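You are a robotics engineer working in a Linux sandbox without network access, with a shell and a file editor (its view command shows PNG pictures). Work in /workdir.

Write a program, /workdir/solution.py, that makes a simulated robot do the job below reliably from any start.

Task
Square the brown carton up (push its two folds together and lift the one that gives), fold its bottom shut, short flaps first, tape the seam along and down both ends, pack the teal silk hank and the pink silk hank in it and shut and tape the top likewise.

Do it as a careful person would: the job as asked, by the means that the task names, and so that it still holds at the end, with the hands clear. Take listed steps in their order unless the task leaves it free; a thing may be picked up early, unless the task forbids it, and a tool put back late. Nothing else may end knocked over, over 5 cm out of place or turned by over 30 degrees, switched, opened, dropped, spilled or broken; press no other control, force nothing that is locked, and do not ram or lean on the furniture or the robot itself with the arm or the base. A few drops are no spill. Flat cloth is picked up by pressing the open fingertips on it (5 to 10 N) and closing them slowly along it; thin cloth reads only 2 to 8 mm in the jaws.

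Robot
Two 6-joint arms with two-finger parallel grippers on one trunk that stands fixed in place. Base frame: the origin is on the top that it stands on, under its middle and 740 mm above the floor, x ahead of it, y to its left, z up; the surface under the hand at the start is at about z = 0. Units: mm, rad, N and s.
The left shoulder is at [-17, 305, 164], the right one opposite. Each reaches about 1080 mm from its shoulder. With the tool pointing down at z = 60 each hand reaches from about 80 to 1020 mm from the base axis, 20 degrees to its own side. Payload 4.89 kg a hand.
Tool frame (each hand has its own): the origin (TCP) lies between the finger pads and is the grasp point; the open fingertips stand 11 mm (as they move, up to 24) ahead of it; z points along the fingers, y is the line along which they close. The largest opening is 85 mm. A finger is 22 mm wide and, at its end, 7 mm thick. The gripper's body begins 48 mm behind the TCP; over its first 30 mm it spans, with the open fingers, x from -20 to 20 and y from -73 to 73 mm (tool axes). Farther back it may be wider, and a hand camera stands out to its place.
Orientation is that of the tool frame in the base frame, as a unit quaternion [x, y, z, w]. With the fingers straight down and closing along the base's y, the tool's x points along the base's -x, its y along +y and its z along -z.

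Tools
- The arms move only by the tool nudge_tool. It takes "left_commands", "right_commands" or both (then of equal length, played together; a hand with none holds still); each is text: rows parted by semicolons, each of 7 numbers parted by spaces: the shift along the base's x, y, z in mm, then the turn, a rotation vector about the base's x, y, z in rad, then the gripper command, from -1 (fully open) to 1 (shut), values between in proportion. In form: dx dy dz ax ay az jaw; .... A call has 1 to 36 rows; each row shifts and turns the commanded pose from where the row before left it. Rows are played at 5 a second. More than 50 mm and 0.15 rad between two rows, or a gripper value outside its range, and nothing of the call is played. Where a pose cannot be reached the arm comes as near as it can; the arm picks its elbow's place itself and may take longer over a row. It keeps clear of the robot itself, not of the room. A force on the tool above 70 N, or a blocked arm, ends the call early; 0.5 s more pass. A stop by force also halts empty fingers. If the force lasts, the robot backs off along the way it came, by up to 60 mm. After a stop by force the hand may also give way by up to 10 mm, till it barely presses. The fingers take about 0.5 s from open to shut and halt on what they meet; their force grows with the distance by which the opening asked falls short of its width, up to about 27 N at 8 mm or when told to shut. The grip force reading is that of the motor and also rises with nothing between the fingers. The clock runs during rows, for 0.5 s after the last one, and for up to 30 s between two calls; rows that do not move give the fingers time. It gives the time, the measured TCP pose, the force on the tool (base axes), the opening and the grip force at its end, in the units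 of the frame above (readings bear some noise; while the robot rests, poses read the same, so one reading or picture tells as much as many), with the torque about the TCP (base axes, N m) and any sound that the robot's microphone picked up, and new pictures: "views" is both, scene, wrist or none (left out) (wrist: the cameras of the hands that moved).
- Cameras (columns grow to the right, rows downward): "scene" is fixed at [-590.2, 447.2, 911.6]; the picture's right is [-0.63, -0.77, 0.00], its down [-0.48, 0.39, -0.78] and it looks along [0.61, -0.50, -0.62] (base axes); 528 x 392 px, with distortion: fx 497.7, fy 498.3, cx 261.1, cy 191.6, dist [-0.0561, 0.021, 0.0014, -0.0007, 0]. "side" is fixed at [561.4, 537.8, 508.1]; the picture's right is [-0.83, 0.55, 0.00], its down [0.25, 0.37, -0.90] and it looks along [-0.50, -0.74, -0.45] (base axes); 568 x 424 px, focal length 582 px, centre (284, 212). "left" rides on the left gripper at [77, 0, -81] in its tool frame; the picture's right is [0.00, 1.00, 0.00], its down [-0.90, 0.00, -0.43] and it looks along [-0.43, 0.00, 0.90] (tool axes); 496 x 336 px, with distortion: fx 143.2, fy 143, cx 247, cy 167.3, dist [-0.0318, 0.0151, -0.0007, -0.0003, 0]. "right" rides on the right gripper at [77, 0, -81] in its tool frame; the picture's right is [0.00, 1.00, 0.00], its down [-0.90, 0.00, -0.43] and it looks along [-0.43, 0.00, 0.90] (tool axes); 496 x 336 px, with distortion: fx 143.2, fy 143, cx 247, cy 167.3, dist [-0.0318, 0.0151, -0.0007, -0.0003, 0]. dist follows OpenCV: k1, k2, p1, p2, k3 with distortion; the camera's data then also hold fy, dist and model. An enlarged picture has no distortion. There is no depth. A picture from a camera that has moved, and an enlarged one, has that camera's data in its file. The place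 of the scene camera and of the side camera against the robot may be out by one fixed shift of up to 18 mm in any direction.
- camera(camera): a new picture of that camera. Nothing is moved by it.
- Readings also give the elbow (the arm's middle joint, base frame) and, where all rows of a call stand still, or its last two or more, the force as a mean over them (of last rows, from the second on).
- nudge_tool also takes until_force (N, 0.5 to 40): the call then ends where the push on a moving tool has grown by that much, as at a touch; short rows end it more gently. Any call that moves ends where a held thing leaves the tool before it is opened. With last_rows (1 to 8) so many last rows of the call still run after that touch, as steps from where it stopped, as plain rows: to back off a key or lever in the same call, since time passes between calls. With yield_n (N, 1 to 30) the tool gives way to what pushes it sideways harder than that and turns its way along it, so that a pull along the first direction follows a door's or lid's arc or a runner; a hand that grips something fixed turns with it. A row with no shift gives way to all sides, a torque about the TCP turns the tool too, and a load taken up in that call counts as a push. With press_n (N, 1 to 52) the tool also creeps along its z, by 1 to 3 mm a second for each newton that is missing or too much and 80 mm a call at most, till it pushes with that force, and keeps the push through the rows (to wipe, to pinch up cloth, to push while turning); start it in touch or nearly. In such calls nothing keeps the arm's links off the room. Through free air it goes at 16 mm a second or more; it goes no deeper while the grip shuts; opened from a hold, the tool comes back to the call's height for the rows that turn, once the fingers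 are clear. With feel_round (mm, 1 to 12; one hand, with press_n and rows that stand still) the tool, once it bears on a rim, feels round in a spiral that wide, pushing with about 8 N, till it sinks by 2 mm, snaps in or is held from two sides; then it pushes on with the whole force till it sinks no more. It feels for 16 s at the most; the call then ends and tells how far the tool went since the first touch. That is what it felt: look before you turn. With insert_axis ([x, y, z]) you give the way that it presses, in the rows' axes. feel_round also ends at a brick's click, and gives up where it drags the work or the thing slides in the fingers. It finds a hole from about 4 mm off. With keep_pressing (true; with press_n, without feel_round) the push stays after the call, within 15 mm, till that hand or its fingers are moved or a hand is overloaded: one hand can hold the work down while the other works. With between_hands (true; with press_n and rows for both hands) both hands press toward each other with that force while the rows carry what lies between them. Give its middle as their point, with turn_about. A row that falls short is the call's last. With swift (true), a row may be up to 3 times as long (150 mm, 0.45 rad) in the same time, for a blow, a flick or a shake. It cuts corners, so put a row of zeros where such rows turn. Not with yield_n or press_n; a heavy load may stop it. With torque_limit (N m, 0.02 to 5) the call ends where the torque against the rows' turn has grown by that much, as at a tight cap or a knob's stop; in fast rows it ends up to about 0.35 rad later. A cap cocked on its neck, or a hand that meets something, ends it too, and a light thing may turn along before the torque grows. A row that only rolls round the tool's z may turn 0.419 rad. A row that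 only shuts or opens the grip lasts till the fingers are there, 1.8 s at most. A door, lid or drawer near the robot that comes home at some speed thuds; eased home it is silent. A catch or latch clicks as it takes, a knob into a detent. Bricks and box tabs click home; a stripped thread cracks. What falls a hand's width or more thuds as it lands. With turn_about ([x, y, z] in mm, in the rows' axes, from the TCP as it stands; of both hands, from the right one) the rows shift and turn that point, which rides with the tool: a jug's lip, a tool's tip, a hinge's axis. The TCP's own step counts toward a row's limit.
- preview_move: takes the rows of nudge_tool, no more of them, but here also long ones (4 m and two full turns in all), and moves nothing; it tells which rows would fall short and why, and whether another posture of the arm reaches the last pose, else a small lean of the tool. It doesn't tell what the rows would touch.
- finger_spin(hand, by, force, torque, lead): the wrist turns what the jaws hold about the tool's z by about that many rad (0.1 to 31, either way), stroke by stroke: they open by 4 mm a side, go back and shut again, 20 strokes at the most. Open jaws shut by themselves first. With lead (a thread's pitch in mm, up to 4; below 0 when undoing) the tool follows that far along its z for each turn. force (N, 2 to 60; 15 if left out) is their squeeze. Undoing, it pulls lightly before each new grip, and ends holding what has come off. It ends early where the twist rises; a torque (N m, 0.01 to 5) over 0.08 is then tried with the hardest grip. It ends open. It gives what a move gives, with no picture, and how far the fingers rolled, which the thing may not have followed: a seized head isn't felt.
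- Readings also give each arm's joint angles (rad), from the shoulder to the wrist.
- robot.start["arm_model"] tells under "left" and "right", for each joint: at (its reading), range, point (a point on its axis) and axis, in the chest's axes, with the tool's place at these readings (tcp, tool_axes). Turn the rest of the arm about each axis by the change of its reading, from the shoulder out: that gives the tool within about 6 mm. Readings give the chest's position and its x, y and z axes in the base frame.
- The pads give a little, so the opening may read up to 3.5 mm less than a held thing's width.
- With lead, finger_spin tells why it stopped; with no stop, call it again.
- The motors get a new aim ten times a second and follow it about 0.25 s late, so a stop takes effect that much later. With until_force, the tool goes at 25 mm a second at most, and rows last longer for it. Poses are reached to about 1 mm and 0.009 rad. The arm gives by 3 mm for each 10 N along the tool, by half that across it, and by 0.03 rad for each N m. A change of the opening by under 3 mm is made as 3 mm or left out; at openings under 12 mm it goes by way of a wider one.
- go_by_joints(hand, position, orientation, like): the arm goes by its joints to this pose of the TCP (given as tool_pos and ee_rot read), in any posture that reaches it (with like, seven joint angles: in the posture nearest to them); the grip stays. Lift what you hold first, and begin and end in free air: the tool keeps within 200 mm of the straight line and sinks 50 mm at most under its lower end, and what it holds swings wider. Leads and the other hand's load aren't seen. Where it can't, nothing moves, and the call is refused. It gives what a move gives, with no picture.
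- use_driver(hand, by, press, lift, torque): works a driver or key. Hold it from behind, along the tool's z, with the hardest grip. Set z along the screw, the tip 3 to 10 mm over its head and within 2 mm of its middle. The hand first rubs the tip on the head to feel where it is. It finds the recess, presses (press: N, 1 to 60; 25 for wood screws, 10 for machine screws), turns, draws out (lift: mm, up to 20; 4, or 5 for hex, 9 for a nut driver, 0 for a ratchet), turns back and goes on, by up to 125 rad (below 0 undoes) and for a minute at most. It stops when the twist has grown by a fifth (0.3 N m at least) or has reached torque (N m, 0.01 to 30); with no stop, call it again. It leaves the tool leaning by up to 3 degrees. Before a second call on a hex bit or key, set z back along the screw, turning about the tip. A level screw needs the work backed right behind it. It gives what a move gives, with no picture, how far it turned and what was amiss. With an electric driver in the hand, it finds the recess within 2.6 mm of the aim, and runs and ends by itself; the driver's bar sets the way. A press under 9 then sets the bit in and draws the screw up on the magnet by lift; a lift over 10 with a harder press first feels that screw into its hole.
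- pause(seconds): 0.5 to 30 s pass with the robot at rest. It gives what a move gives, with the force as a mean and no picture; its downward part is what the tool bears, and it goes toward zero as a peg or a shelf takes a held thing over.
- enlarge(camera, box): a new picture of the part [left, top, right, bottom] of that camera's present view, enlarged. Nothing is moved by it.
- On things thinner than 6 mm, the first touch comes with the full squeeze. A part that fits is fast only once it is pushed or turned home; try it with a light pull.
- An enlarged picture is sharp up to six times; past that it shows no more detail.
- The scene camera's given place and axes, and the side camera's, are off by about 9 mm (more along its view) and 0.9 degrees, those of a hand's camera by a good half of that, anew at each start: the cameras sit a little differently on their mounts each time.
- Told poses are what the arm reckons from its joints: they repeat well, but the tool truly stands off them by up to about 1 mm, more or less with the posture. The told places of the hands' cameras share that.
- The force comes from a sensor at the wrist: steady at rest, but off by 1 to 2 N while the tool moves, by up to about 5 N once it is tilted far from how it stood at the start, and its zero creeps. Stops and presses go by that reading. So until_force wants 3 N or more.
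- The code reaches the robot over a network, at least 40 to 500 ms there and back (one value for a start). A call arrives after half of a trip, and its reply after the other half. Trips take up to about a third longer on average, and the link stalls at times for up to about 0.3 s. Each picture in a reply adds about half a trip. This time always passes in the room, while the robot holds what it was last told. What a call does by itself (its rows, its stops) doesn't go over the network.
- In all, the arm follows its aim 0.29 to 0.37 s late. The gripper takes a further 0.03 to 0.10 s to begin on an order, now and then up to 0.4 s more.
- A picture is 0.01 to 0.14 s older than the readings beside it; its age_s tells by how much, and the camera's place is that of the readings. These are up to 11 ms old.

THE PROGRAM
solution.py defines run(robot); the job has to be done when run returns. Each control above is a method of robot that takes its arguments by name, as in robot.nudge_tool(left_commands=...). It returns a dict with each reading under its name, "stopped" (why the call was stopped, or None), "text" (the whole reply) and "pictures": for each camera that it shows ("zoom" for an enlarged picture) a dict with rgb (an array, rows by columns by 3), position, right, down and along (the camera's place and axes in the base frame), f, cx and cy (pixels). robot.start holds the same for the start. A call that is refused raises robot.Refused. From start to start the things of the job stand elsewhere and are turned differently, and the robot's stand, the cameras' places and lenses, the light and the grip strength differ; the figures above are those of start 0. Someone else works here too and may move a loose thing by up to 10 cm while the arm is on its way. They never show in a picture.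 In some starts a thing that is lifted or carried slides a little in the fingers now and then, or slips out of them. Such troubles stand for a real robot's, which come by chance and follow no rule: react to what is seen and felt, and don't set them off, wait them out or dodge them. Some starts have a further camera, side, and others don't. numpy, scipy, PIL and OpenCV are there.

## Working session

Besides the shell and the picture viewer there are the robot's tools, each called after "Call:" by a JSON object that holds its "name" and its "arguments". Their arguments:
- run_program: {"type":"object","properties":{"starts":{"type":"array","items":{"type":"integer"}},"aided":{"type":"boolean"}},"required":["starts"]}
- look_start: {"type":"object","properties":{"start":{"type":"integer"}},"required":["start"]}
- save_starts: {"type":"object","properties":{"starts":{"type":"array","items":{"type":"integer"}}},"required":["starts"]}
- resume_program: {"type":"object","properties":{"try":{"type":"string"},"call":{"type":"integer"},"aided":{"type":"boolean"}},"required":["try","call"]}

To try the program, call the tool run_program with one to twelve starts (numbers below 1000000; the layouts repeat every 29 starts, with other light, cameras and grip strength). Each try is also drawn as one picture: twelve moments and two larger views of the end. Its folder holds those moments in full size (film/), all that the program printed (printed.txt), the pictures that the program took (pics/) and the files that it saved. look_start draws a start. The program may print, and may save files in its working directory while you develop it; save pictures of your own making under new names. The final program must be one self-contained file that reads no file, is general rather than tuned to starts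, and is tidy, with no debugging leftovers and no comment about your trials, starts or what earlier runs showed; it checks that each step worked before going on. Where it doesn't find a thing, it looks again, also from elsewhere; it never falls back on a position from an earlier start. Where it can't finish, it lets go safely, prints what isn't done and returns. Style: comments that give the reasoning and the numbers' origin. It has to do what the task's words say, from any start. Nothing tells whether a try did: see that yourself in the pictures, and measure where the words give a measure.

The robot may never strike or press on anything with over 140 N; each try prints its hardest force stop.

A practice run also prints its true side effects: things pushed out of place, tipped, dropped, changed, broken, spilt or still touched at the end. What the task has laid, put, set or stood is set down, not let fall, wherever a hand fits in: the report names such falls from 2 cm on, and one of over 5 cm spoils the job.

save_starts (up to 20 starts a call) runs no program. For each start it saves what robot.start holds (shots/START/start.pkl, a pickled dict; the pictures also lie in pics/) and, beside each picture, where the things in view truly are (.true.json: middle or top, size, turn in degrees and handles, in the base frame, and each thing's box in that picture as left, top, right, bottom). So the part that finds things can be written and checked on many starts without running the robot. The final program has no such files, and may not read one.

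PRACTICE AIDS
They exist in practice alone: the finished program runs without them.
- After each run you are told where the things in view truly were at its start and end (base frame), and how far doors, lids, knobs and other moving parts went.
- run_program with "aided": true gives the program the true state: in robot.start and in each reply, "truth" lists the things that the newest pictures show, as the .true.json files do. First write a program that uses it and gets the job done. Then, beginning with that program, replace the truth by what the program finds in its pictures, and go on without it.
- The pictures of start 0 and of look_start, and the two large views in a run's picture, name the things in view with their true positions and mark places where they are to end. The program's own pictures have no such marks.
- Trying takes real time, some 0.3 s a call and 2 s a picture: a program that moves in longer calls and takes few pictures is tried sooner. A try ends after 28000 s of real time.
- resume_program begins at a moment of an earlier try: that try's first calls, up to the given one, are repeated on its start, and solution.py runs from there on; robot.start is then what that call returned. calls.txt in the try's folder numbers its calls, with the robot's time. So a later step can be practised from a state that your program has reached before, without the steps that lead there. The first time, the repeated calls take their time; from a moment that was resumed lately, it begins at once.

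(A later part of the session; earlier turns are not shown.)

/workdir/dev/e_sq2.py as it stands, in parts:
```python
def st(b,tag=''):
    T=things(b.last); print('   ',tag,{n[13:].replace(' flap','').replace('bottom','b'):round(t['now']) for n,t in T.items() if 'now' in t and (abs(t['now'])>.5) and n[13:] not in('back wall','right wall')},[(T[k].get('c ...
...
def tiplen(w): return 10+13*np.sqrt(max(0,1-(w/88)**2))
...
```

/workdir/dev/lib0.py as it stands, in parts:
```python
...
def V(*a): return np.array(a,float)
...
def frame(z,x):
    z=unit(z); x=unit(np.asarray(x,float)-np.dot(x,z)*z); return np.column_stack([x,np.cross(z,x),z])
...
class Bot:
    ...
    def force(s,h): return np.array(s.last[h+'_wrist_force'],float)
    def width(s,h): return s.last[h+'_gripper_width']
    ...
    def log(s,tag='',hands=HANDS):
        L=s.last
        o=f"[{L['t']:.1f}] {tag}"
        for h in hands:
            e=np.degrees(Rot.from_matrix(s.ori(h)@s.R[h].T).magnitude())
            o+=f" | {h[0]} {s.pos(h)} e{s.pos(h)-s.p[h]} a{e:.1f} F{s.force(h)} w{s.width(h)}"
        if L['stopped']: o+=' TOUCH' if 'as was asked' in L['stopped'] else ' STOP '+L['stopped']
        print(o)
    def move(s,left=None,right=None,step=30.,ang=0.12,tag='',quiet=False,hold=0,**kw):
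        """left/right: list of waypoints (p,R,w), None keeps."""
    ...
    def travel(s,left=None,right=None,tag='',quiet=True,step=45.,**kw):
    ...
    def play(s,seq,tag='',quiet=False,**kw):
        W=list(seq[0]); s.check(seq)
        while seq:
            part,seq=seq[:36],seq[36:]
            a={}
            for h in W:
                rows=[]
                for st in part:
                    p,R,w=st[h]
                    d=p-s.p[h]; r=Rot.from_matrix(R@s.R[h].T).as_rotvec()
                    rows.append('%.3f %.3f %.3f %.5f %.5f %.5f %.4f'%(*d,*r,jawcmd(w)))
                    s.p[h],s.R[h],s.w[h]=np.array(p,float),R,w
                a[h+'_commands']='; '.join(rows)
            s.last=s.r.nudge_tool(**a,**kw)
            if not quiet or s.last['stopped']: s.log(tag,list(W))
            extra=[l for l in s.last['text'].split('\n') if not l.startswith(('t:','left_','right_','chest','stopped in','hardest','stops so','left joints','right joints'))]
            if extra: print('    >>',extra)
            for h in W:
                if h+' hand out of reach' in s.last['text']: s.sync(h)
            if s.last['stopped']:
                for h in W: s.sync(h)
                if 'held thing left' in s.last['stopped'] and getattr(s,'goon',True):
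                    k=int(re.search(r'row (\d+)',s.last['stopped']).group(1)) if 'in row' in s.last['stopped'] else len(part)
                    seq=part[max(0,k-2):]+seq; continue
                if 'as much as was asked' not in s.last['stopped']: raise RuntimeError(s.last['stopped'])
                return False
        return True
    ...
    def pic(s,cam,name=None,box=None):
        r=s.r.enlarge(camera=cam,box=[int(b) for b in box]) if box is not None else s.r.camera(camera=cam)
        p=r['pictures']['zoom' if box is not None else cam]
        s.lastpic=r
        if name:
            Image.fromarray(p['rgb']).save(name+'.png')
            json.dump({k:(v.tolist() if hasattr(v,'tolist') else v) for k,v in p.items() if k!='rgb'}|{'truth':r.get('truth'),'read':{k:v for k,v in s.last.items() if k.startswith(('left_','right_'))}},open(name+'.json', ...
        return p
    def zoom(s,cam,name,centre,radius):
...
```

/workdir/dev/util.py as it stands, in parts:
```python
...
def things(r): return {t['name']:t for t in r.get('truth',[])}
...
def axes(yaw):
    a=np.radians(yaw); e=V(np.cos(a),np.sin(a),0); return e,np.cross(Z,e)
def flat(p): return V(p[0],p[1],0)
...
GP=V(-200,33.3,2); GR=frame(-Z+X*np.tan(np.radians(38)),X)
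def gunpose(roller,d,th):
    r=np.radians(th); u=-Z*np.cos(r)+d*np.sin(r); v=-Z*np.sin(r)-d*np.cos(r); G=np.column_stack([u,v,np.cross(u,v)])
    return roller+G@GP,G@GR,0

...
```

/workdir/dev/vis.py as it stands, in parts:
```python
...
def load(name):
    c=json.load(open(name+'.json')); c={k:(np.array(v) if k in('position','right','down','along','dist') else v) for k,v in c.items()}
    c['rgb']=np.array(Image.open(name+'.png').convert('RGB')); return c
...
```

```bash
cd /workdir/dev; W=300 ./show 2
```

```text
runs/037_start8
[199.1]  | l [494.7 -77.8 241. ] e[0. 0. 0.] a0.0 F[-1.7  1.   0.9] w30.4 | r [ 344.6 -118.8  241.2] e[0. 0. 0.] a0.0 F[ 0.8  0.5 -0.7] w30.4
    T  brown carton: [345.0, -118.0, 122.0] yaw-75.0 tilt90; front bottom flap=50; back bottom flap=50; back wall=90; right bottom flap=87; left bottom flap=87; right wall=90; left wall=90; front top flap=2; back top flap=1; right top flap=0; left top flap=0; carton leaflet: [628.0, 289.0, 133.0] ya
[200.4]  | l [494.6 -77.7 299.9] e[-0.1  0.1 -0.1] a0.2 F[-0.4  1.3  0.6] w30.4 | r [ 344.5 -118.9  300.3] e[-0.1 -0.1  0.3] a0.1 F[ 0.   0.4 -0.8] w30.4
     {'front b': 50, 'back b': 50, 'right b': 87, 'left b': 87, 'left wall': 90, 'back top': 1, 'front top': 2} [([345.0, -118.0, 122.0], -75.0, 90)]
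     {'right b': 87, 'left b': 87, 'left wall': 90, 'back b': 50, 'front b': 50, 'back top': 1, 'front top': 2} [([345.0, -118.0, 122.0], -75.0, 90)]
[208.0]  | l [387.5  25.3 135.7] e[-0.4  3.4  0.3] a0.6 F[-4.3 13.5  1.9] w70.1 | r [ 452.8 -220.8  135.4] e[ 0.7 -2.9  0. ] a0.3 F[  3.2 -12.8   0.1] w70.7
    clamped {'left wall': 90, 'left b': 87, 'right b': 87, 'back b': 50, 'front b': 50, 'back top': 1, 'front top': 1} [([345.0, -118.0, 122.0], -75.0, 90)]
[211.5]  | l [326.  -41.3 135.5] e[-3.1  0.8  0.1] a0.8 F[-12.9   4.3   2.6] w70.4 | r [574.  -98.8 136.5] e[ 3.1 -0.9  1.1] a0.5 F[13.  -3.1  0.1] w70.7
    turned {'left wall': 90, 'left b': 87, 'right b': 87, 'back b': 49, 'front b': 49, 'back top': 1, 'front top': 1} [([433.0, -145.0, 122.0], -13.0, 90), ([449.0, -70.0, 162.0], -13.0, None)]
    free {'right b': 87, 'left b': 87, 'left wall': 90, 'back b': 49, 'front b': 49, 'back top': 1, 'front top': 1} [([432.0, -145.0, 122.0], -12.0, 90), ([449.0, -70.0, 161.0], -12.0, None)]
[228.8]  | r [ 156.2 -565.4   73.3] e[-1.6 -0.2  8.1] a0.4 F[0.7 0.4 1.5] w70.4 TOUCH
[235.9]  | r [ 521.6 -600.2   72.7] e[ 1.6 -0.2  3.4] a0.5 F[-4.9  0.5 12.5] w72.0
[236.9]  | r [ 521.4 -599.6  130.5] e[  1.4   0.4 -18.8] a0.2 F[ 0.1  0.6 -0.2] w70.4 STOP stopped in row 3 (right hand): the held thing left the tool; the commanded pose is now the measured one
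    T  red tape gun: [493.0, -615.0, 29.0] yaw5.0 tilt0;
[242.8]  | r [ 435.6 -637.    30.7] e[-0.1 -0.2 -0.3] a0.2 F[ 0.5  0.6 -0.2] w50.6
[244.7]  | r [ 435.5 -637.2   31.1] e[-0.2 -0.4  0.1] a0.2 F[ 1.2  0.4 -0.5] w22.1
[248.3]  | r [ 435.5 -636.3  281.2] e[-0.2  0.5  0.2] a0.3 F[ 0.2  0.  -5.3] w22.1
[252.3]  | l [430.9 -65.8 193.9] e[ 0.9 -0.4  4.1] a0.2 F[1.8 1.3 8.7] w57.6
    held {'back b': 86, 'front b': 86, 'left b': 89, 'right b': 89, 'left wall': 90, 'back top': 1, 'front top': 1} [([433.0, -145.0, 121.0], -12.0, 90), ([449.0, -70.0, 161.0], -12.0, None)]
[253.6]  | l [431.  -65.6 191.1] e[ 1.  -0.2  4.3] a0.2 F[1.  0.9 8.6] w57.6
    held {'back b': 89, 'front b': 89, 'left b': 90, 'right b': 90, 'left wall': 90, 'back top': 1, 'front top': 1} [([433.0, -145.0, 121.0], -12.0, 90), ([449.0, -70.0, 161.0], -12.0, None)]
109 253.7 s camera
05:02:35
```

```bash
cd /workdir/dev; cat > e_t.py <<'E'
GR=frame(-Z+X*np.tan(np.radians(43.5)),X); GP=V(-202.2,33.2,0.6)
def hold(c,e,top,s,dz=0):
    R=frame(-Z+e*np.tan(np.radians(30)),-e); w=56
    tip=R@V(11,0,tiplen(w))
    return c-e*s+Z*(top+dz)-tip,R,w
def side(c,e,top,s,dz=0):
    t=np.cross(Z,e); R=frame(-Z-t*np.tan(np.radians(25)),t); w=80
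    return c-e*s+t*64+Z*(top+dz)-R@V(11,0,tiplen(w)),R,w
def tapeenv(b):
    T=things(b.last).get('brown carton inside',{'top':[449,-70,0],'yaw':-12.5}); c=flat(T['top']); e,t=axes(T['yaw']); d=-e; top=168.5
    P=lambda s,z,th=-30:gunpose(c+d*s+Z*(top+z),d,th)
    b.F0=V(0,0,-4.9)
    def rep(tag,pic=True,cam='scene',s=-80):
        print(tag,'F(d,w,z)',V(*[(b.force('right')-b.F0)@a for a in (d,np.cross(Z,d),Z)]),b.width('right'))
        if pic:
            b.n+=1; b.zoom(cam,'a%d'%b.n,c+d*s+Z*160,120); st(b)
    return c,d,P,rep
E
cat > e.py <<'E'
def main(robot):
    b=Bot(robot); c,d,P,rep=tapeenv(b); e=-d
    b.move(left=hold(c,e,169,20,-9),hold=2); st(b)
    b.move(right=(b.p['right']+Z*150,),quiet=1)
    b.travel(right=P(-140,60,-5)); b.move(right=P(-138,-50,-5),hold=3); b.F0=b.force('right')
    for s in (-128,-124,-120,-118): b.move(right=P(s,-50,-5),step=3,hold=2,quiet=1); rep(s,s==-118)
    for z in (-30,-10,0): b.move(right=P(-118,z,-5),step=5,hold=2,quiet=1); rep(z,0)
    for a in np.radians([30,60,90]): b.move(right=P(-114-4*np.cos(a),10*np.sin(a),-5),hold=2,quiet=1); rep('corner',0)
    for s in (-100,-70,-30): b.move(right=P(s,9,-5),step=8,hold=2,quiet=1); rep(s,s>-40)
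    b.move(left=hold(c,e,169,20,60),step=5); st(b,'let go'); rep('free',1,s=0); b.pic('left','a8'); b.pic('right','a9')
E
./mk lib0.py kin.py util.py e_sq2.py e_t.py e.py; ./dr 8 034; python3 -c "
import pickle; print(pickle.load(open('/workdir/shots/8/start.pkl','rb'))['pictures'].keys())"
```

```text
dry done
dict_keys(['scene', 'right', 'left', 'side'])
```

Call:
{"name": "resume_program", "arguments": {"try": "037_start8", "call": 108, "aided": true}}

```text
start 8: the program ran to its end; ended at 293 s after 25 calls; force stops 0; side effects: post gun is still touched; picture: runs/038_start8/film.png
truly, at the start (base frame, mm): teal silk hank middle [187.0, 208.0, 27.0], turned 5.0 degrees; brown carton inside top [168.0, -72.0, 79.0], turned -95.0 degrees; pink silk hank middle [195.0, 123.0, 27.0], turned 5.0 degrees; carton leaflet middle [504.0, -201.0, 133.0], turned -94.0 degrees; blue towel middle [290.0, 366.0, 26.0], its own corners [[234.0, 280.0, 9.0], [267.0, 335.0, 1.0], [325.0, 450.0, 1.0], [230.0, 330.0, 14.0]], 16% lying open; brown carton left top flap middle [290.0, -47.0, 8.0], turned to 0.0 degrees (shut 90.0, open 0.0); brown carton front top flap middle [291.0, -82.0, 2.0], turned to 0.0 degrees (shut 90.0, open 0.0); brown carton back top flap middle [278.0, -232.0, 11.0], turned to 0.0 degrees (shut 90.0, open 0.0)
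truly, at the end (base frame, mm): brown carton middle [432.0, -146.0, 122.0], turned -12.0 degrees; teal silk hank middle [187.0, 208.0, 27.0], turned 5.0 degrees; brown carton inside top [448.0, -71.0, 161.0], turned -12.0 degrees; pink silk hank middle [195.0, 123.0, 27.0], turned 5.0 degrees; red tape gun middle [518.0, -81.0, 327.0], turned 13.0 degrees; brown carton back bottom flap middle [457.0, -33.0, 167.0], turned to 90.3 degrees (shut 90.0, open 0.0); brown carton front bottom flap middle [440.0, -108.0, 167.0], turned to 90.3 degrees (shut 90.0, open 0.0); brown carton left bottom flap middle [376.0, -55.0, 163.0], turned to 90.0 degrees (shut 90.0, open 0.0); brown carton right bottom flap middle [520.0, -86.0, 163.0], turned to 90.0 degrees (shut 90.0, open 0.0); brown carton back wall middle [465.0, 5.0, 122.0], turned to 90.1 degrees (shut 90.0, open 0.0); brown carton left wall middle [339.0, -46.0, 122.0], turned to 89.9 degrees (shut 90.0, open 0.0); brown carton right wall middle [557.0, -94.0, 122.0], turned to 89.9 degrees (shut 90.0, open 0.0); brown carton back top flap middle [465.0, 4.0, 38.0], turned to 0.4 degrees (shut 90.0, open 0.0); brown carton front top flap middle [432.0, -145.0, 38.0], turned to 1.5 degrees (shut 90.0, open 0.0); brown carton left top flap middle [339.0, -46.0, 42.0], turned to 0.0 degrees (shut 90.0, open 0.0); brown carton right top flap middle [557.0, -95.0, 42.0], turned to 0.0 degrees (shut 90.0, open 0.0)
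truly, parts that move: brown carton left top flap turns from 90 (shut) to 0 (open) degrees: 0 at the start, 0 to 0 on the way, 0 at the end; brown carton front top flap turns from 90 (shut) to 0 (open) degrees: 0 at the start, 0 to 1.6 on the way, 1.5 at the end; brown carton back top flap turns from 90 (shut) to 0 (open) degrees: 0 at the start, 0 to 0.9 on the way, 0.4 at the end; brown carton front bottom flap turns from 90 (shut) to 0 (open) degrees: 50.4 at the start, 49.4 to 90.3 on the way, 90.3 at the end; brown carton back bottom flap turns from 90 (shut) to 0 (open) degrees: 50.4 at the start, 49.3 to 90.3 on the way, 90.3 at the end; brown carton back wall turns from 90 (shut) to 0 (open) degrees: 90.2 at the start, 90.1 to 90.4 on the way, 90.1 at the end; brown carton right bottom flap turns from 90 (shut) to 0 (open) degrees: 87.1 at the start, 87 to 90.2 on the way, 90 at the end; brown carton left bottom flap turns from 90 (shut) to 0 (open) degrees: 87.1 at the start, 87 to 90.2 on the way, 90 at the end
```

```bash
cd /workdir/dev; ./show 3
```

```text
runs/038_start8
[254.9]  | l [430.8 -66.2 189.4] e[ 1.8 -0.5  6.6] a0.8 F[ 8.9 -0.8 22.5] w59.2
     {'back b': 90, 'front b': 90, 'left b': 90, 'right b': 90, 'left wall': 90, 'front top': 2} [([432.0, -146.0, 121.0], -12.0, 90), ([449.0, -71.0, 161.0], -12.0, None)]
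[265.4]  | r [ 599.2 -103.1  322.7] e[ 0.2 -0.6 -0.1] a0.4 F[-0.1  1.2 -3.6] w22.1
-128 F(d,w,z) [-0.3 -0.3 -0.3] 22.1
-124 F(d,w,z) [-0.6 -0.5 -0.4] 22.1
-120 F(d,w,z) [-3.  -0.7 -0.4] 22.1
-118 F(d,w,z) [-4.1 -0.5  0. ] 22.1
     {'back b': 90, 'front b': 90, 'left b': 90, 'right b': 90, 'left wall': 90, 'front top': 2} [([432.0, -146.0, 121.0], -12.0, 90), ([449.0, -71.0, 161.0], -12.0, None)]
    >> ['heard: rip']
-30 F(d,w,z) [-3.6  0.1 -1.1] 22.1
    >> ['heard: rip']
-10 F(d,w,z) [-3.8  0.1 -1.2] 22.1
0 F(d,w,z) [-3.8 -0.1  0.1] 22.1
corner F(d,w,z) [-2.3 -0.5  1.4] 22.1
corner F(d,w,z) [-0.2 -0.1 -0.4] 22.1
corner F(d,w,z) [-0.9 -0.4 -0.5] 22.1
    >> ['heard: rip']
-100 F(d,w,z) [-6.6 -0.6  7. ] 22.1
    >> ['heard: rip']
-70 F(d,w,z) [-1.8 -0.2 10.5] 22.1
    >> ['heard: rip']
-30 F(d,w,z) [-1.9 -0.4 11.1] 22.1
     {'back b': 90, 'front b': 90, 'left b': 90, 'right b': 90, 'left wall': 90, 'front top': 2} [([432.0, -146.0, 121.0], -12.0, 90), ([448.0, -71.0, 161.0], -12.0, None)]
[289.1]  | l [428.3 -65.4 201.3] e[ -0.7   0.3 -50.5] a0.5 F[ 1.1  0.4 -1.3] w56.0 STOP stopped in row 5 (left hand): the held thing left the tool; the commanded pose is now the measured one
[291.9]  | l [429.2 -65.5 251.4] e[ 0.2  0.2 -0.4] a0.2 F[ 0.8  0.3 -1.2] w56.0
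    let go {'back b': 90, 'front b': 90, 'left b': 90, 'right b': 90, 'left wall': 90, 'front top': 2} [([432.0, -146.0, 122.0], -12.0, 90), ([448.0, -71.0, 161.0], -12.0, None)]
free F(d,w,z) [-0.3 -0.1  0.9] 22.1
     {'back b': 90, 'front b': 90, 'left b': 90, 'right b': 90, 'left wall': 90, 'front top': 2} [([432.0, -146.0, 122.0], -12.0, 90), ([448.0, -71.0, 161.0], -12.0, None)]
133 292.6 s camera
05:05:05
```

View /tmp/m.png

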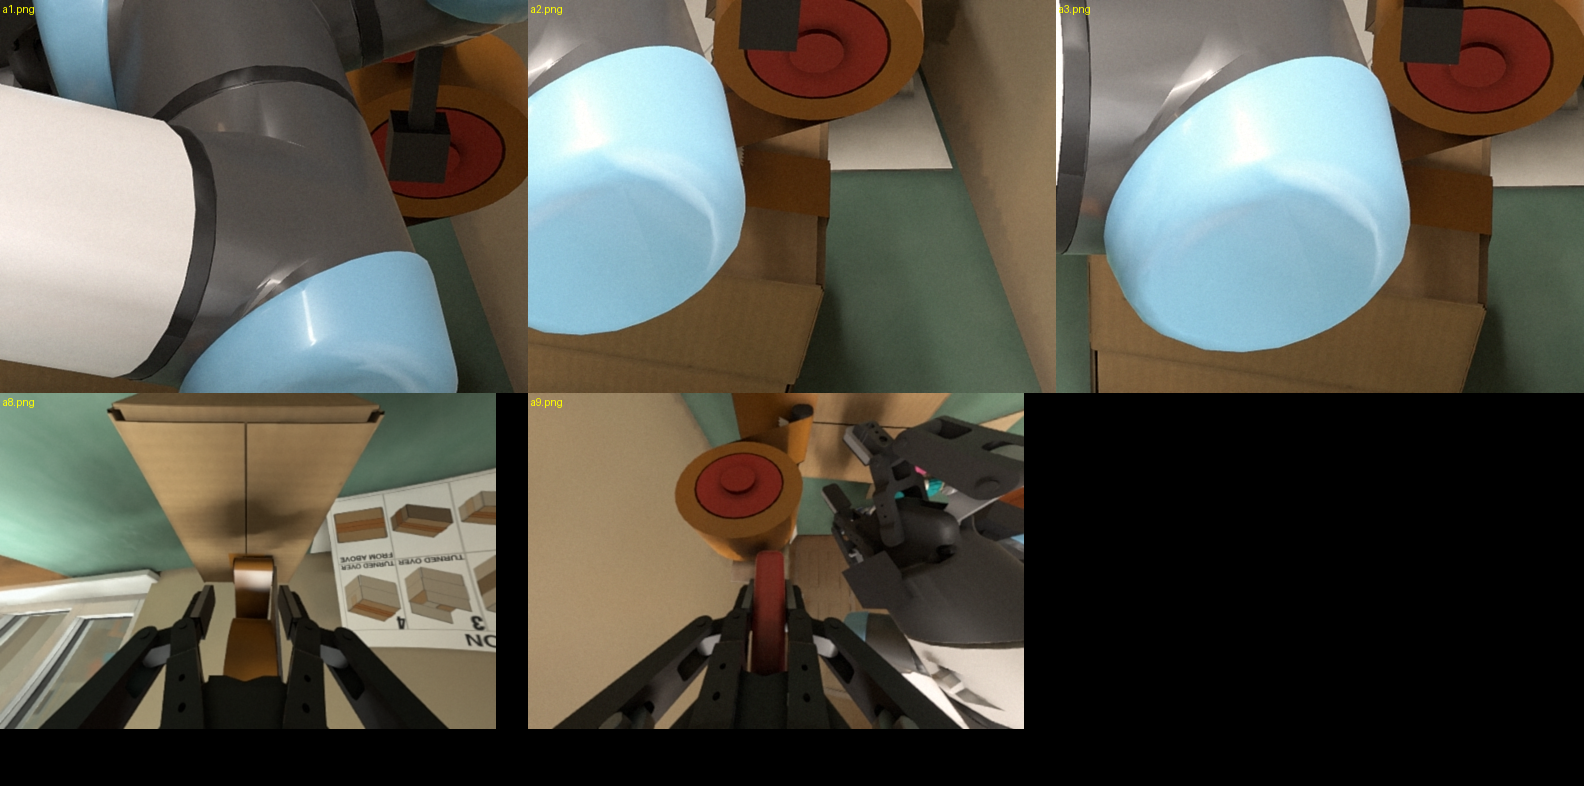

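```bash
cd /workdir/dev; sed -i 's/for h in W: s.sync(h)/for h in (W if "as was asked" in s.last["stopped"] else HANDS): s.sync(h)/' lib0.py; cat > e.py <<'E'
def main(robot):
    b=Bot(robot); c,d,P,rep=tapeenv(b); e=-d; b.F0=V(-0.1,1.2,-3.6)
    b.move(left=(b.p['left']+V(0,120,30),),quiet=1)
    b.travel(left=side(c+Y*30,e,169,0,60)); b.move(left=side(c,e,169,0,10),quiet=1); b.move(left=side(c,e,169,0,-8),step=3,hold=2); st(b)
    b.move(right=P(-30,11,-5),quiet=1)
    for s,th in ((10,-20),(50,-40),(100,-58)): b.move(right=P(s,10,th),step=8,hold=2,quiet=1); rep(s,0)
    b.pic('left','a5'); b.pic('right','a6')
E
./mk lib0.py kin.py util.py e_sq2.py e_t.py e.py
```

```text
(no output)
```

Call:
{"name": "resume_program", "arguments": {"try": "038_start8", "call": 133, "aided": true}}

```text
start 8: the program ran to its end; ended at 302 s after 5 calls; force stops 0; side effects: post carton back bottom is still touched; picture: runs/039_start8/film.png
truly, at the start (base frame, mm): teal silk hank middle [187.0, 208.0, 27.0], turned 5.0 degrees; brown carton inside top [168.0, -72.0, 79.0], turned -95.0 degrees; pink silk hank middle [195.0, 123.0, 27.0], turned 5.0 degrees; carton leaflet middle [504.0, -201.0, 133.0], turned -94.0 degrees; blue towel middle [290.0, 366.0, 26.0], its own corners [[234.0, 280.0, 9.0], [267.0, 335.0, 1.0], [325.0, 450.0, 1.0], [230.0, 330.0, 14.0]], 16% lying open; brown carton left top flap middle [290.0, -47.0, 8.0], turned to 0.0 degrees (shut 90.0, open 0.0); brown carton front top flap middle [291.0, -82.0, 2.0], turned to 0.0 degrees (shut 90.0, open 0.0); brown carton back top flap middle [278.0, -232.0, 11.0], turned to 0.0 degrees (shut 90.0, open 0.0)
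truly, at the end (base frame, mm): brown carton middle [433.0, -143.0, 122.0], turned -12.0 degrees; teal silk hank middle [187.0, 208.0, 27.0], turned 5.0 degrees; brown carton inside top [449.0, -69.0, 161.0], turned -12.0 degrees; pink silk hank middle [195.0, 123.0, 27.0], turned 5.0 degrees; brown carton back bottom flap middle [458.0, -30.0, 172.0], turned to 82.2 degrees (shut 90.0, open 0.0); brown carton back wall middle [466.0, 7.0, 121.0], turned to 90.3 degrees (shut 90.0, open 0.0); brown carton left bottom flap middle [378.0, -53.0, 164.0], turned to 89.2 degrees (shut 90.0, open 0.0); brown carton right bottom flap middle [522.0, -84.0, 164.0], turned to 89.2 degrees (shut 90.0, open 0.0); brown carton front bottom flap middle [439.0, -114.0, 190.0], turned to 52.6 degrees (shut 90.0, open 0.0); brown carton left wall middle [340.0, -44.0, 121.0], turned to 89.7 degrees (shut 90.0, open 0.0); brown carton right wall middle [559.0, -92.0, 121.0], turned to 89.7 degrees (shut 90.0, open 0.0); brown carton left top flap middle [340.0, -44.0, 42.0], turned to 0.0 degrees (shut 90.0, open 0.0); brown carton right top flap middle [559.0, -93.0, 42.0], turned to 0.0 degrees (shut 90.0, open 0.0); brown carton front top flap middle [433.0, -143.0, 38.0], turned to 0.9 degrees (shut 90.0, open 0.0); carton leaflet middle [628.0, 289.0, 133.0], turned -91.0 degrees; order board middle [191.0, 165.0, 3.0], turned -85.0 degrees
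truly, parts that move: brown carton left top flap turns from 90 (shut) to 0 (open) degrees: 0 at the start, 0 to 0 on the way, 0 at the end; brown carton front top flap turns from 90 (shut) to 0 (open) degrees: 0 at the start, 0 to 1.5 on the way, 0.9 at the end; brown carton back top flap turns from 90 (shut) to 0 (open) degrees: 0 at the start, 0 to 0 on the way, 0 at the end; brown carton back bottom flap turns from 90 (shut) to 0 (open) degrees: 89.3 at the start, 52.7 to 90.3 on the way, 82.2 at the end; brown carton front bottom flap turns from 90 (shut) to 0 (open) degrees: 88.9 at the start, 52.6 to 90.3 on the way, 52.6 at the end; brown carton left bottom flap turns from 90 (shut) to 0 (open) degrees: 89.6 at the start, 87.3 to 90 on the way, 89.2 at the end; brown carton right bottom flap turns from 90 (shut) to 0 (open) degrees: 89.6 at the start, 87.3 to 90 on the way, 89.2 at the end; brown carton back wall turns from 90 (shut) to 0 (open) degrees: 90.3 at the start, 90.2 to 90.3 on the way, 90.3 at the end
```

```bash
cd /workdir/dev; ./show 3
```

```text
runs/039_start8
[298.3]  | l [461.5 -12.2 185.7] e[-0.1 -0.4  6.1] a0.4 F[-2.4  1.7 15. ] w82.6
     {'back b': 82, 'left b': 89, 'right b': 89, 'front b': 53, 'left wall': 90, 'front top': 1} [([433.0, -144.0, 122.0], -12.0, 90), ([449.0, -69.0, 161.0], -12.0, None)]
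    >> ['right hand out of reach, approached as far as the arm can: row 12 (row 12: joint 6 at its end (1 is at the shoulder); short by 7.0 mm and 0.035 rad)']
^^^^^^^^^^^^
  File "solution.py", line 54, in move
    return s.play(seq+[seq[-1]]*hold,tag,quiet,**kw)
           ~~~~~~^^^^^^^^^^^^^^^^^^^^^^^^^^^^^^^^^^^
  File "solution.py", line 91, in play
    W=list(seq[0]); s.check(seq)
                    ~~~~~~~^^^^^
  File "solution.py", line 82, in check
    if margin(q)<0.02: raise RuntimeError(f'unreachable {h} {p} {q if q is None else np.degrees(q)}')
                       ^^^^^^^^^^^^^^^^^^^^^^^^^^^^^^^^^^^^^^^^^^^^^^^^^^^^^^^^^^^^^^^^^^^^^^^^^^^^^^
RuntimeError: unreachable right [ 440.9 -322.3  385.7] [-21.2 -27.1 109.4  88.9  66.9 178.4]
138 301.5 s nudge_tool
05:06:36
```

View /tmp/m.png

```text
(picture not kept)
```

View /workdir/runs/039_start8/film.png

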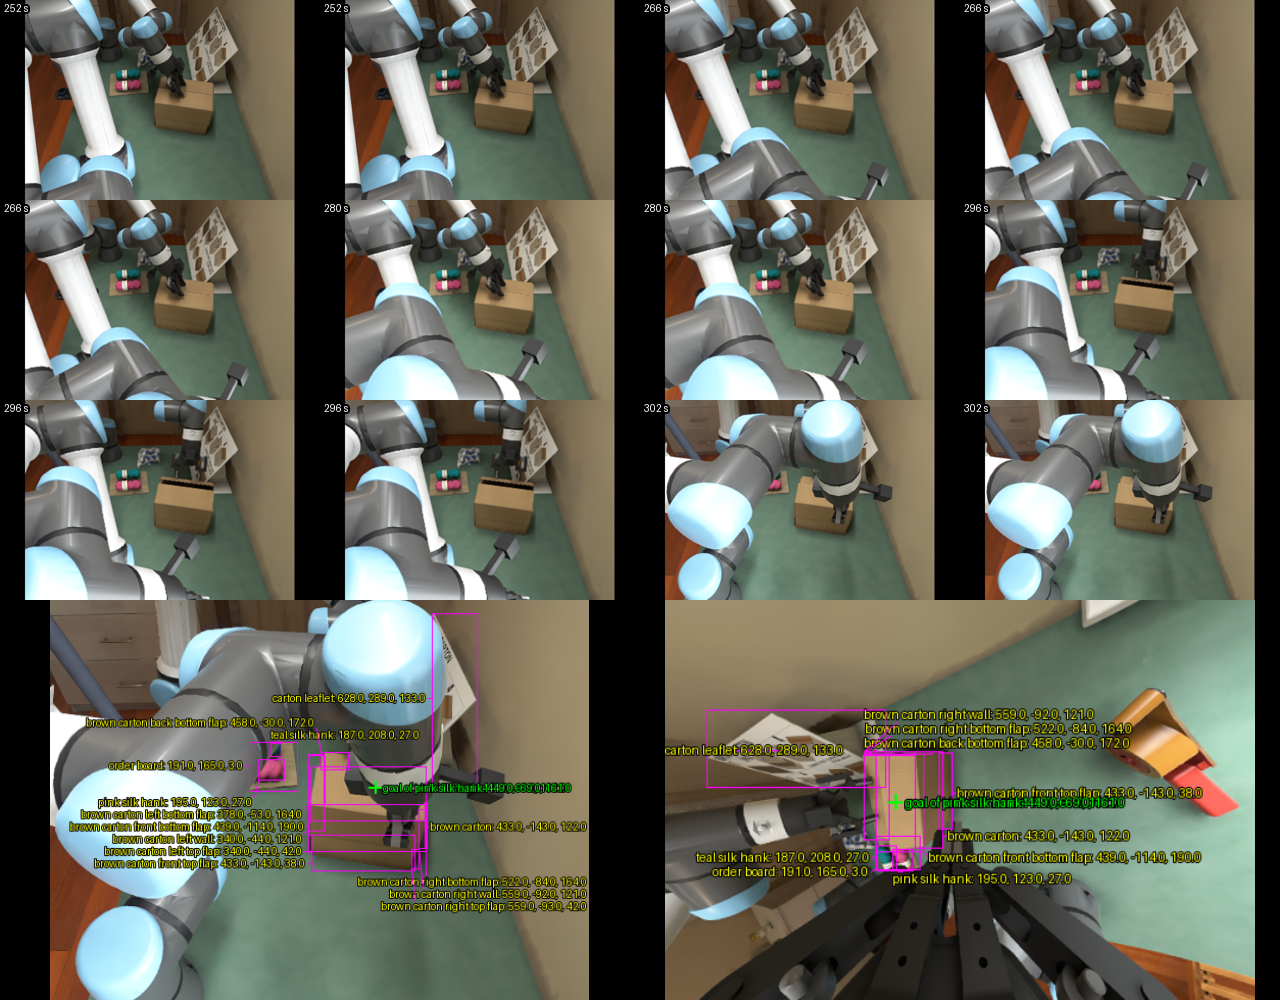

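```bash
cd /workdir/runs/039_start8; tail -8 calls.txt; python3 -c "
import pickle
for f in ('state','last0'):
    s=pickle.load(open(f+'.pkl','rb')); print({k:v for k,v in s.items() if k in('t','left_tool_pos','right_tool_pos','right_gripper_width','right_joint angles')},[(t['name'],t.get('top'),t.get('yaw'),t.get('now')) for t in s.get('truth',[])])"
```

```text
131 289.3 s enlarge
132 289.6 s camera
133 289.8 s camera
134 291.6 s nudge_tool
135 294.9 s nudge_tool
136 296.0 s nudge_tool
137 298.3 s nudge_tool
138 301.5 s nudge_tool
{'t': 289.8, 'left_tool_pos': [431.4, -66.2, 308.0], 'right_tool_pos': [398.4, -547.4, 388.4], 'right_gripper_width': 0.0, 'right_joint angles': [-1.286, -0.661, 0.0, 2.033, 1.34, 0.874, 0.88]} [('brown carton', None, -12.0, None), ('teal silk hank', None, 5.0, None), ('brown carton inside', [449.0, -71.0, 161.0], -12.0, None), ('pink silk hank', None, 5.0, None), ('brown carton back bottom flap', None, None, 52.7), ('brown carton front bottom flap', None, None, 52.6), ('brown carton left bottom flap', None, None, 87.3), ('brown carton right bottom flap', None, None, 87.3), ('brown carton back wall', None, None, 90.2), ('brown carton left wall', None, None, 89.8), ('brown carton right wall', None, None, 89.8), ('brown carton front top flap', None, None, 1.5), ('brown carton left top flap', None, None, 0.0), ('brown carton right top flap', None, None, 0.0), ('red tape gun', None, 39.0, None)]
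{'t': 289.8, 'left_tool_pos': [431.4, -66.2, 308.0], 'right_tool_pos': [398.4, -547.4, 388.4], 'right_gripper_width': 0.0, 'right_joint angles': [-1.286, -0.661, 0.0, 2.033, 1.34, 0.874, 0.88]} [('brown carton', None, -12.0, None), ('teal silk hank', None, 5.0, None), ('brown carton inside', [449.0, -71.0, 161.0], -12.0, None), ('pink silk hank', None, 5.0, None), ('brown carton back bottom flap', None, None, 52.7), ('brown carton front bottom flap', None, None, 52.6), ('brown carton left bottom flap', None, None, 87.3), ('brown carton right bottom flap', None, None, 87.3), ('brown carton back wall', None, None, 90.2), ('brown carton left wall', None, None, 89.8), ('brown carton right wall', None, None, 89.8), ('brown carton front top flap', None, None, 1.5), ('brown carton left top flap', None, None, 0.0), ('brown carton right top flap', None, None, 0.0), ('red tape gun', None, 39.0, None)]
```

```bash
cd /workdir/runs; paste <(sed -n 100,120p 037_start8/calls.txt) <(sed -n 100,120p 038_start8/calls.txt) <(sed -n 100,120p 039_start8/calls.txt); ls 039_start8/film
```

```text
100 238.1 s camera	100 238.1 s camera	100 238.1 s camera
101 240.7 s nudge_tool	101 240.7 s nudge_tool	101 240.7 s nudge_tool
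102 242.8 s nudge_tool	102 242.8 s nudge_tool	102 242.8 s nudge_tool
103 244.7 s nudge_tool	103 244.7 s nudge_tool	103 244.7 s nudge_tool
104 244.8 s camera	104 244.8 s camera	104 244.8 s camera
105 248.3 s nudge_tool	105 248.3 s nudge_tool	105 248.3 s nudge_tool
106 249.3 s nudge_tool	106 249.3 s nudge_tool	106 249.3 s nudge_tool
107 252.3 s nudge_tool	107 252.3 s nudge_tool	107 252.3 s nudge_tool
108 253.6 s nudge_tool	108 253.6 s nudge_tool	108 253.6 s nudge_tool
109 253.7 s camera	109 254.9 s nudge_tool	109 254.9 s nudge_tool
	110 256.6 s nudge_tool	110 256.6 s nudge_tool
	111 263.3 s nudge_tool	111 259.0 s nudge_tool
	112 265.4 s nudge_tool	112 261.1 s nudge_tool
	113 267.3 s nudge_tool	113 263.0 s nudge_tool
	114 268.8 s nudge_tool	114 264.5 s nudge_tool
	115 270.4 s nudge_tool	115 266.0 s nudge_tool
	116 271.6 s nudge_tool	116 267.3 s nudge_tool
	117 271.7 s camera	117 267.4 s camera
	118 271.9 s enlarge	118 267.6 s enlarge
	119 274.0 s nudge_tool	119 269.7 s nudge_tool
	120 275.9 s nudge_tool	120 271.6 s nudge_tool
00_252s.png
01_252s.png
02_266s.png
03_266s.png
04_266s.png
05_280s.png
06_280s.png
07_296s.png
08_296s.png
09_296s.png
10_302s.png
11_302s.png
```

Call:
{"name": "resume_program", "arguments": {"try": "038_start8", "call": 132, "aided": true}}

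```text
start 8: the program ran to its end; ended at 314 s after 10 calls; force stops 0; side effects: post carton back bottom is still touched; post gun is still touched; picture: runs/040_start8/film.png
truly, at the start (base frame, mm): teal silk hank middle [187.0, 208.0, 27.0], turned 5.0 degrees; brown carton inside top [168.0, -72.0, 79.0], turned -95.0 degrees; pink silk hank middle [195.0, 123.0, 27.0], turned 5.0 degrees; carton leaflet middle [504.0, -201.0, 133.0], turned -94.0 degrees; blue towel middle [290.0, 366.0, 26.0], its own corners [[234.0, 280.0, 9.0], [267.0, 335.0, 1.0], [325.0, 450.0, 1.0], [230.0, 330.0, 14.0]], 16% lying open; brown carton left top flap middle [290.0, -47.0, 8.0], turned to 0.0 degrees (shut 90.0, open 0.0); brown carton front top flap middle [291.0, -82.0, 2.0], turned to 0.0 degrees (shut 90.0, open 0.0); brown carton back top flap middle [278.0, -232.0, 11.0], turned to 0.0 degrees (shut 90.0, open 0.0)
truly, at the end (base frame, mm): brown carton middle [432.0, -145.0, 122.0], turned -12.0 degrees; teal silk hank middle [187.0, 208.0, 27.0], turned 5.0 degrees; brown carton inside top [448.0, -70.0, 161.0], turned -12.0 degrees; pink silk hank middle [195.0, 123.0, 27.0], turned 5.0 degrees; brown carton back bottom flap middle [457.0, -32.0, 167.0], turned to 90.2 degrees (shut 90.0, open 0.0); brown carton back wall middle [465.0, 5.0, 121.0], turned to 90.1 degrees (shut 90.0, open 0.0); red tape gun middle [261.0, -30.0, 297.0], turned -11.0 degrees; brown carton left bottom flap middle [377.0, -54.0, 163.0], turned to 90.0 degrees (shut 90.0, open 0.0); brown carton right bottom flap middle [520.0, -86.0, 163.0], turned to 90.0 degrees (shut 90.0, open 0.0); brown carton front bottom flap middle [440.0, -108.0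, 167.0], turned to 90.3 degrees (shut 90.0, open 0.0); brown carton left wall middle [339.0, -46.0, 121.0], turned to 89.9 degrees (shut 90.0, open 0.0); brown carton right wall middle [558.0, -94.0, 121.0], turned to 89.9 degrees (shut 90.0, open 0.0); brown carton back top flap middle [465.0, 4.0, 38.0], turned to 0.6 degrees (shut 90.0, open 0.0); brown carton left top flap middle [339.0, -46.0, 42.0], turned to 0.0 degrees (shut 90.0, open 0.0); brown carton right top flap middle [558.0, -94.0, 42.0], turned to 0.0 degrees (shut 90.0, open 0.0); brown carton front top flap middle [432.0, -144.0, 38.0], turned to 1.3 degrees (shut 90.0, open 0.0)
truly, parts that move: brown carton left top flap turns from 90 (shut) to 0 (open) degrees: 0 at the start, 0 to 0 on the way, 0 at the end; brown carton front top flap turns from 90 (shut) to 0 (open) degrees: 0 at the start, 0 to 1.5 on the way, 1.3 at the end; brown carton back top flap turns from 90 (shut) to 0 (open) degrees: 0 at the start, 0 to 0.6 on the way, 0.6 at the end; brown carton back bottom flap turns from 90 (shut) to 0 (open) degrees: 89.3 at the start, 89.3 to 90.3 on the way, 90.2 at the end; brown carton front bottom flap turns from 90 (shut) to 0 (open) degrees: 88.9 at the start, 88.9 to 90.3 on the way, 90.3 at the end; brown carton left bottom flap turns from 90 (shut) to 0 (open) degrees: 89.6 at the start, 89.6 to 90 on the way, 90 at the end; brown carton right bottom flap turns from 90 (shut) to 0 (open) degrees: 89.6 at the start, 89.6 to 90 on the way, 90 at the end; brown carton back wall turns from 90 (shut) to 0 (open) degrees: 90.3 at the start, 90.1 to 90.3 on the way, 90.1 at the end
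```

```bash
cd /workdir/dev; ./show 3; sed -n 106,116p ../runs/040_start8/calls.txt
```

```text
runs/040_start8
[300.9]  | l [460.8 -12.4 184. ] e[ 0.2 -0.6  4.4] a0.3 F[-1.4  2.7 11. ] w81.6
     {'back b': 90, 'left b': 90, 'right b': 90, 'front b': 90, 'left wall': 90, 'front top': 2} [([432.0, -145.0, 122.0], -12.0, 90), ([448.0, -70.0, 161.0], -12.0, None)]
    >> ['heard: rip, rip']
10 F(d,w,z) [-1.1 -0.1  6.3] 22.1
    >> ['heard: rip, rip']
50 F(d,w,z) [-1.1  0.1  4. ] 22.1
    >> ['heard: rip, rip']
100 F(d,w,z) [-0.8 -0.5  0.5] 22.1
142 313.5 s camera
05:08:55
106 249.3 s nudge_tool
107 252.3 s nudge_tool
108 253.6 s nudge_tool
109 254.9 s nudge_tool
110 256.6 s nudge_tool
111 263.3 s nudge_tool
112 265.4 s nudge_tool
113 267.3 s nudge_tool
114 268.8 s nudge_tool
115 270.4 s nudge_tool
116 271.6 s nudge_tool
```

```bash
cd /workdir/dev; cat > e.py <<'E'
def main(robot):
    b=Bot(robot); c,d,P,rep=tapeenv(b); e=-d; b.F0=V(-0.1,1.2,-3.6); b.log()
    for s,z in ((100,5),(108,5),(116,3),(121,-2),(123,-10),(123,-25),(123,-48)): b.move(right=P(s,z,-58),step=5,hold=2,quiet=1); rep((s,z),0)
    b.pic('right','a1',[150,0,350,110]); b.zoom('side','a2',c+d*120+Z*150,90)
    for th in (-50,-44,-40,-36,-32,-28): b.move(right=P(123,-48,th),hold=2,quiet=1); rep(th,0)
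    b.pic('right','a3',[150,0,350,110]); b.zoom('side','a4',c+d*120+Z*150,90)
    b.move(right=P(140,-48,-28),step=4,hold=2,quiet=1); rep('off',0)
    b.move(right=P(170,-48,-28),step=4,hold=2,quiet=1); rep('off',0)
    b.pic('right','a5',[150,0,350,110]); b.zoom('side','a6',c+d*120+Z*150,90)
E
./mk lib0.py kin.py util.py e_sq2.py e_t.py e.py
```

```text
(no output)
```

Call:
{"name": "resume_program", "arguments": {"try": "040_start8", "call": 140, "aided": true}}

```text
start 8: the program ran to its end; ended at 306 s after 0 calls; force stops 0; side effects: none; picture: runs/041_start8/film.png
truly, at the start (base frame, mm): teal silk hank middle [187.0, 208.0, 27.0], turned 5.0 degrees; brown carton inside top [168.0, -72.0, 79.0], turned -95.0 degrees; pink silk hank middle [195.0, 123.0, 27.0], turned 5.0 degrees; carton leaflet middle [504.0, -201.0, 133.0], turned -94.0 degrees; blue towel middle [290.0, 366.0, 26.0], its own corners [[234.0, 280.0, 9.0], [267.0, 335.0, 1.0], [325.0, 450.0, 1.0], [230.0, 330.0, 14.0]], 16% lying open; brown carton left top flap middle [290.0, -47.0, 8.0], turned to 0.0 degrees (shut 90.0, open 0.0); brown carton front top flap middle [291.0, -82.0, 2.0], turned to 0.0 degrees (shut 90.0, open 0.0); brown carton back top flap middle [278.0, -232.0, 11.0], turned to 0.0 degrees (shut 90.0, open 0.0)
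truly, at the end (base frame, mm): brown carton middle [432.0, -146.0, 122.0], turned -12.0 degrees; teal silk hank middle [187.0, 208.0, 27.0], turned 5.0 degrees; brown carton inside top [449.0, -71.0, 161.0], turned -12.0 degrees; pink silk hank middle [195.0, 123.0, 27.0], turned 5.0 degrees; brown carton back bottom flap middle [459.0, -25.0, 190.0], turned to 52.7 degrees (shut 90.0, open 0.0); brown carton front bottom flap middle [439.0, -116.0, 190.0], turned to 52.6 degrees (shut 90.0, open 0.0); brown carton back wall middle [466.0, 4.0, 122.0], turned to 90.2 degrees (shut 90.0, open 0.0); brown carton right bottom flap middle [521.0, -86.0, 165.0], turned to 87.3 degrees (shut 90.0, open 0.0); brown carton left bottom flap middle [377.0, -55.0, 165.0], turned to 87.3 degrees (shut 90.0, open 0.0); brown carton right wall middle [558.0, -95.0, 122.0], turned to 89.8 degrees (shut 90.0, open 0.0); brown carton left wall middle [340.0, -46.0, 122.0], turned to 89.8 degrees (shut 90.0, open 0.0); brown carton back top flap middle [466.0, 4.0, 38.0], turned to 0.6 degrees (shut 90.0, open 0.0); brown carton right top flap middle [558.0, -95.0, 42.0], turned to 0.0 degrees (shut 90.0, open 0.0); brown carton left top flap middle [340.0, -46.0, 42.0], turned to 0.0 degrees (shut 90.0, open 0.0); brown carton front top flap middle [433.0, -145.0, 38.0], turned to 1.5 degrees (shut 90.0, open 0.0); red tape gun middle [423.0, -588.0, 49.0], turned 39.0 degrees
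truly, parts that move: brown carton left top flap turns from 90 (shut) to 0 (open) degrees: 0 at the start, 0 to 0 on the way, 0 at the end; brown carton front top flap turns from 90 (shut) to 0 (open) degrees: 0 at the start, 0 to 1.5 on the way, 1.5 at the end; brown carton back top flap turns from 90 (shut) to 0 (open) degrees: 0 at the start, 0 to 0.6 on the way, 0.6 at the end; brown carton back bottom flap turns from 90 (shut) to 0 (open) degrees: 52.7 at the start, 52.7 to 52.7 on the way, 52.7 at the end; brown carton left bottom flap turns from 90 (shut) to 0 (open) degrees: 87.3 at the start, 87.3 to 87.3 on the way, 87.3 at the end; brown carton back wall turns from 90 (shut) to 0 (open) degrees: 90.2 at the start, 90.2 to 90.2 on the way, 90.2 at the end; brown carton front bottom flap turns from 90 (shut) to 0 (open) degrees: 52.6 at the start, 52.6 to 52.6 on the way, 52.6 at the end; brown carton right bottom flap turns from 90 (shut) to 0 (open) degrees: 87.3 at the start, 87.3 to 87.3 on the way, 87.3 at the end
```

```bash
cd /workdir/dev; ./show 2
```

```text
runs/041_start8
[305.9]  | l [463.3 -12.7 237.3] e[0. 0. 0.] a0.0 F[0.3 2.7 1. ] w80.0 | r [ 254.3 -521.1  368.8] e[0. 0. 0.] a0.0 F[ 1.4  0.8 -1.1] w0.0
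^^^^^^
  File "solution.py", line 54, in move
    return s.play(seq+[seq[-1]]*hold,tag,quiet,**kw)
           ~~~~~~^^^^^^^^^^^^^^^^^^^^^^^^^^^^^^^^^^^
  File "solution.py", line 91, in play
    W=list(seq[0]); s.check(seq)
                    ~~~~~~~^^^^^
  File "solution.py", line 82, in check
    if margin(q)<0.02: raise RuntimeError(f'unreachable {h} {p} {q if q is None else np.degrees(q)}')
                       ^^^^^^^^^^^^^^^^^^^^^^^^^^^^^^^^^^^^^^^^^^^^^^^^^^^^^^^^^^^^^^^^^^^^^^^^^^^^^^
RuntimeError: unreachable right [ 253.8 -516.2  368.2] [-176.1  -59.3  120.5   -0.7   95.9  -52. ]
140 305.9 s nudge_tool
05:09:55
```

View /tmp/m.png

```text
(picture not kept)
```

```bash
cd /workdir/dev; python3 - <<'E'
s=open('e.py').read()
s=s.replace("b.log()\n","""b.log()
    b.move(left=(b.p['left']+V(0,120,30),),quiet=1)
    b.travel(left=side(c+Y*30,e,169,0,60)); b.move(left=side(c,e,169,0,10),quiet=1); b.move(left=side(c,e,169,0,-10),step=3,hold=2); st(b)
    b.move(right=P(-30,11,-5),quiet=1)
    for s,z,th in ((10,10.5,-20),(50,8.5,-40),(95,5,-58)): b.move(right=P(s,z,th),step=8,hold=2,quiet=1); rep(s,0)
""")
open('e.py','w').write(s)
E
./mk lib0.py kin.py util.py e_sq2.py e_t.py e.py; sed -n 108,113p ../runs/041_start8/calls.txt
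```

```text
108 253.6 s nudge_tool
109 254.9 s nudge_tool
110 256.6 s nudge_tool
111 263.3 s nudge_tool
112 265.4 s nudge_tool
113 267.3 s nudge_tool
```

Call:
{"name": "resume_program", "arguments": {"try": "038_start8", "call": 132, "aided": true}}

```text
start 8: the program ran to its end; ended at 340 s after 30 calls; force stops 0; side effects: post carton back bottom is still touched; post gun is still touched; picture: runs/042_start8/film.png
truly, at the start (base frame, mm): teal silk hank middle [187.0, 208.0, 27.0], turned 5.0 degrees; brown carton inside top [168.0, -72.0, 79.0], turned -95.0 degrees; pink silk hank middle [195.0, 123.0, 27.0], turned 5.0 degrees; carton leaflet middle [504.0, -201.0, 133.0], turned -94.0 degrees; blue towel middle [290.0, 366.0, 26.0], its own corners [[234.0, 280.0, 9.0], [267.0, 335.0, 1.0], [325.0, 450.0, 1.0], [230.0, 330.0, 14.0]], 16% lying open; brown carton left top flap middle [290.0, -47.0, 8.0], turned to 0.0 degrees (shut 90.0, open 0.0); brown carton front top flap middle [291.0, -82.0, 2.0], turned to 0.0 degrees (shut 90.0, open 0.0); brown carton back top flap middle [278.0, -232.0, 11.0], turned to 0.0 degrees (shut 90.0, open 0.0)
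truly, at the end (base frame, mm): brown carton middle [477.0, -154.0, 122.0], turned -3.0 degrees; teal silk hank middle [187.0, 208.0, 27.0], turned 5.0 degrees; brown carton inside top [482.0, -77.0, 161.0], turned -3.0 degrees; pink silk hank middle [195.0, 123.0, 27.0], turned 5.0 degrees; brown carton back bottom flap middle [484.0, -39.0, 167.0], turned to 90.3 degrees (shut 90.0, open 0.0); brown carton back wall middle [486.0, -1.0, 121.0], turned to 90.1 degrees (shut 90.0, open 0.0); brown carton left bottom flap middle [408.0, -73.0, 163.0], turned to 90.0 degrees (shut 90.0, open 0.0); red tape gun middle [259.0, -43.0, 268.0], turned -31.0 degrees; brown carton front bottom flap middle [480.0, -116.0, 167.0], turned to 90.1 degrees (shut 90.0, open 0.0); brown carton right bottom flap middle [555.0, -82.0, 163.0], turned to 90.0 degrees (shut 90.0, open 0.0); brown carton left wall middle [370.0, -71.0, 121.0], turned to 89.9 degrees (shut 90.0, open 0.0); brown carton back top flap middle [486.0, 1.0, 38.0], turned to -2.9 degrees (shut 90.0, open 0.0); brown carton right wall middle [594.0, -84.0, 121.0], turned to 89.9 degrees (shut 90.0, open 0.0); brown carton left top flap middle [370.0, -71.0, 41.0], turned to 0.0 degrees (shut 90.0, open 0.0); brown carton front top flap middle [478.0, -153.0, 38.0], turned to 1.7 degrees (shut 90.0, open 0.0); brown carton right top flap middle [594.0, -84.0, 42.0], turned to 0.0 degrees (shut 90.0, open 0.0)
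truly, parts that move: brown carton left top flap turns from 90 (shut) to 0 (open) degrees: 0 at the start, 0 to 0 on the way, 0 at the end; brown carton front top flap turns from 90 (shut) to 0 (open) degrees: 0 at the start, 0 to 2 on the way, 1.7 at the end; brown carton back top flap turns from 90 (shut) to 0 (open) degrees: 0 at the start, -3.2 to 0 on the way, -2.9 at the end; brown carton back bottom flap turns from 90 (shut) to 0 (open) degrees: 90.3 at the start, 90.2 to 90.3 on the way, 90.3 at the end; brown carton front bottom flap turns from 90 (shut) to 0 (open) degrees: 90.3 at the start, 90.1 to 90.3 on the way, 90.1 at the end; brown carton left bottom flap turns from 90 (shut) to 0 (open) degrees: 90 at the start, 89.9 to 90 on the way, 90 at the end; brown carton right bottom flap turns from 90 (shut) to 0 (open) degrees: 90 at the start, 89.9 to 90 on the way, 90 at the end; brown carton back wall turns from 90 (shut) to 0 (open) degrees: 90.1 at the start, 90.1 to 90.1 on the way, 90.1 at the end
```

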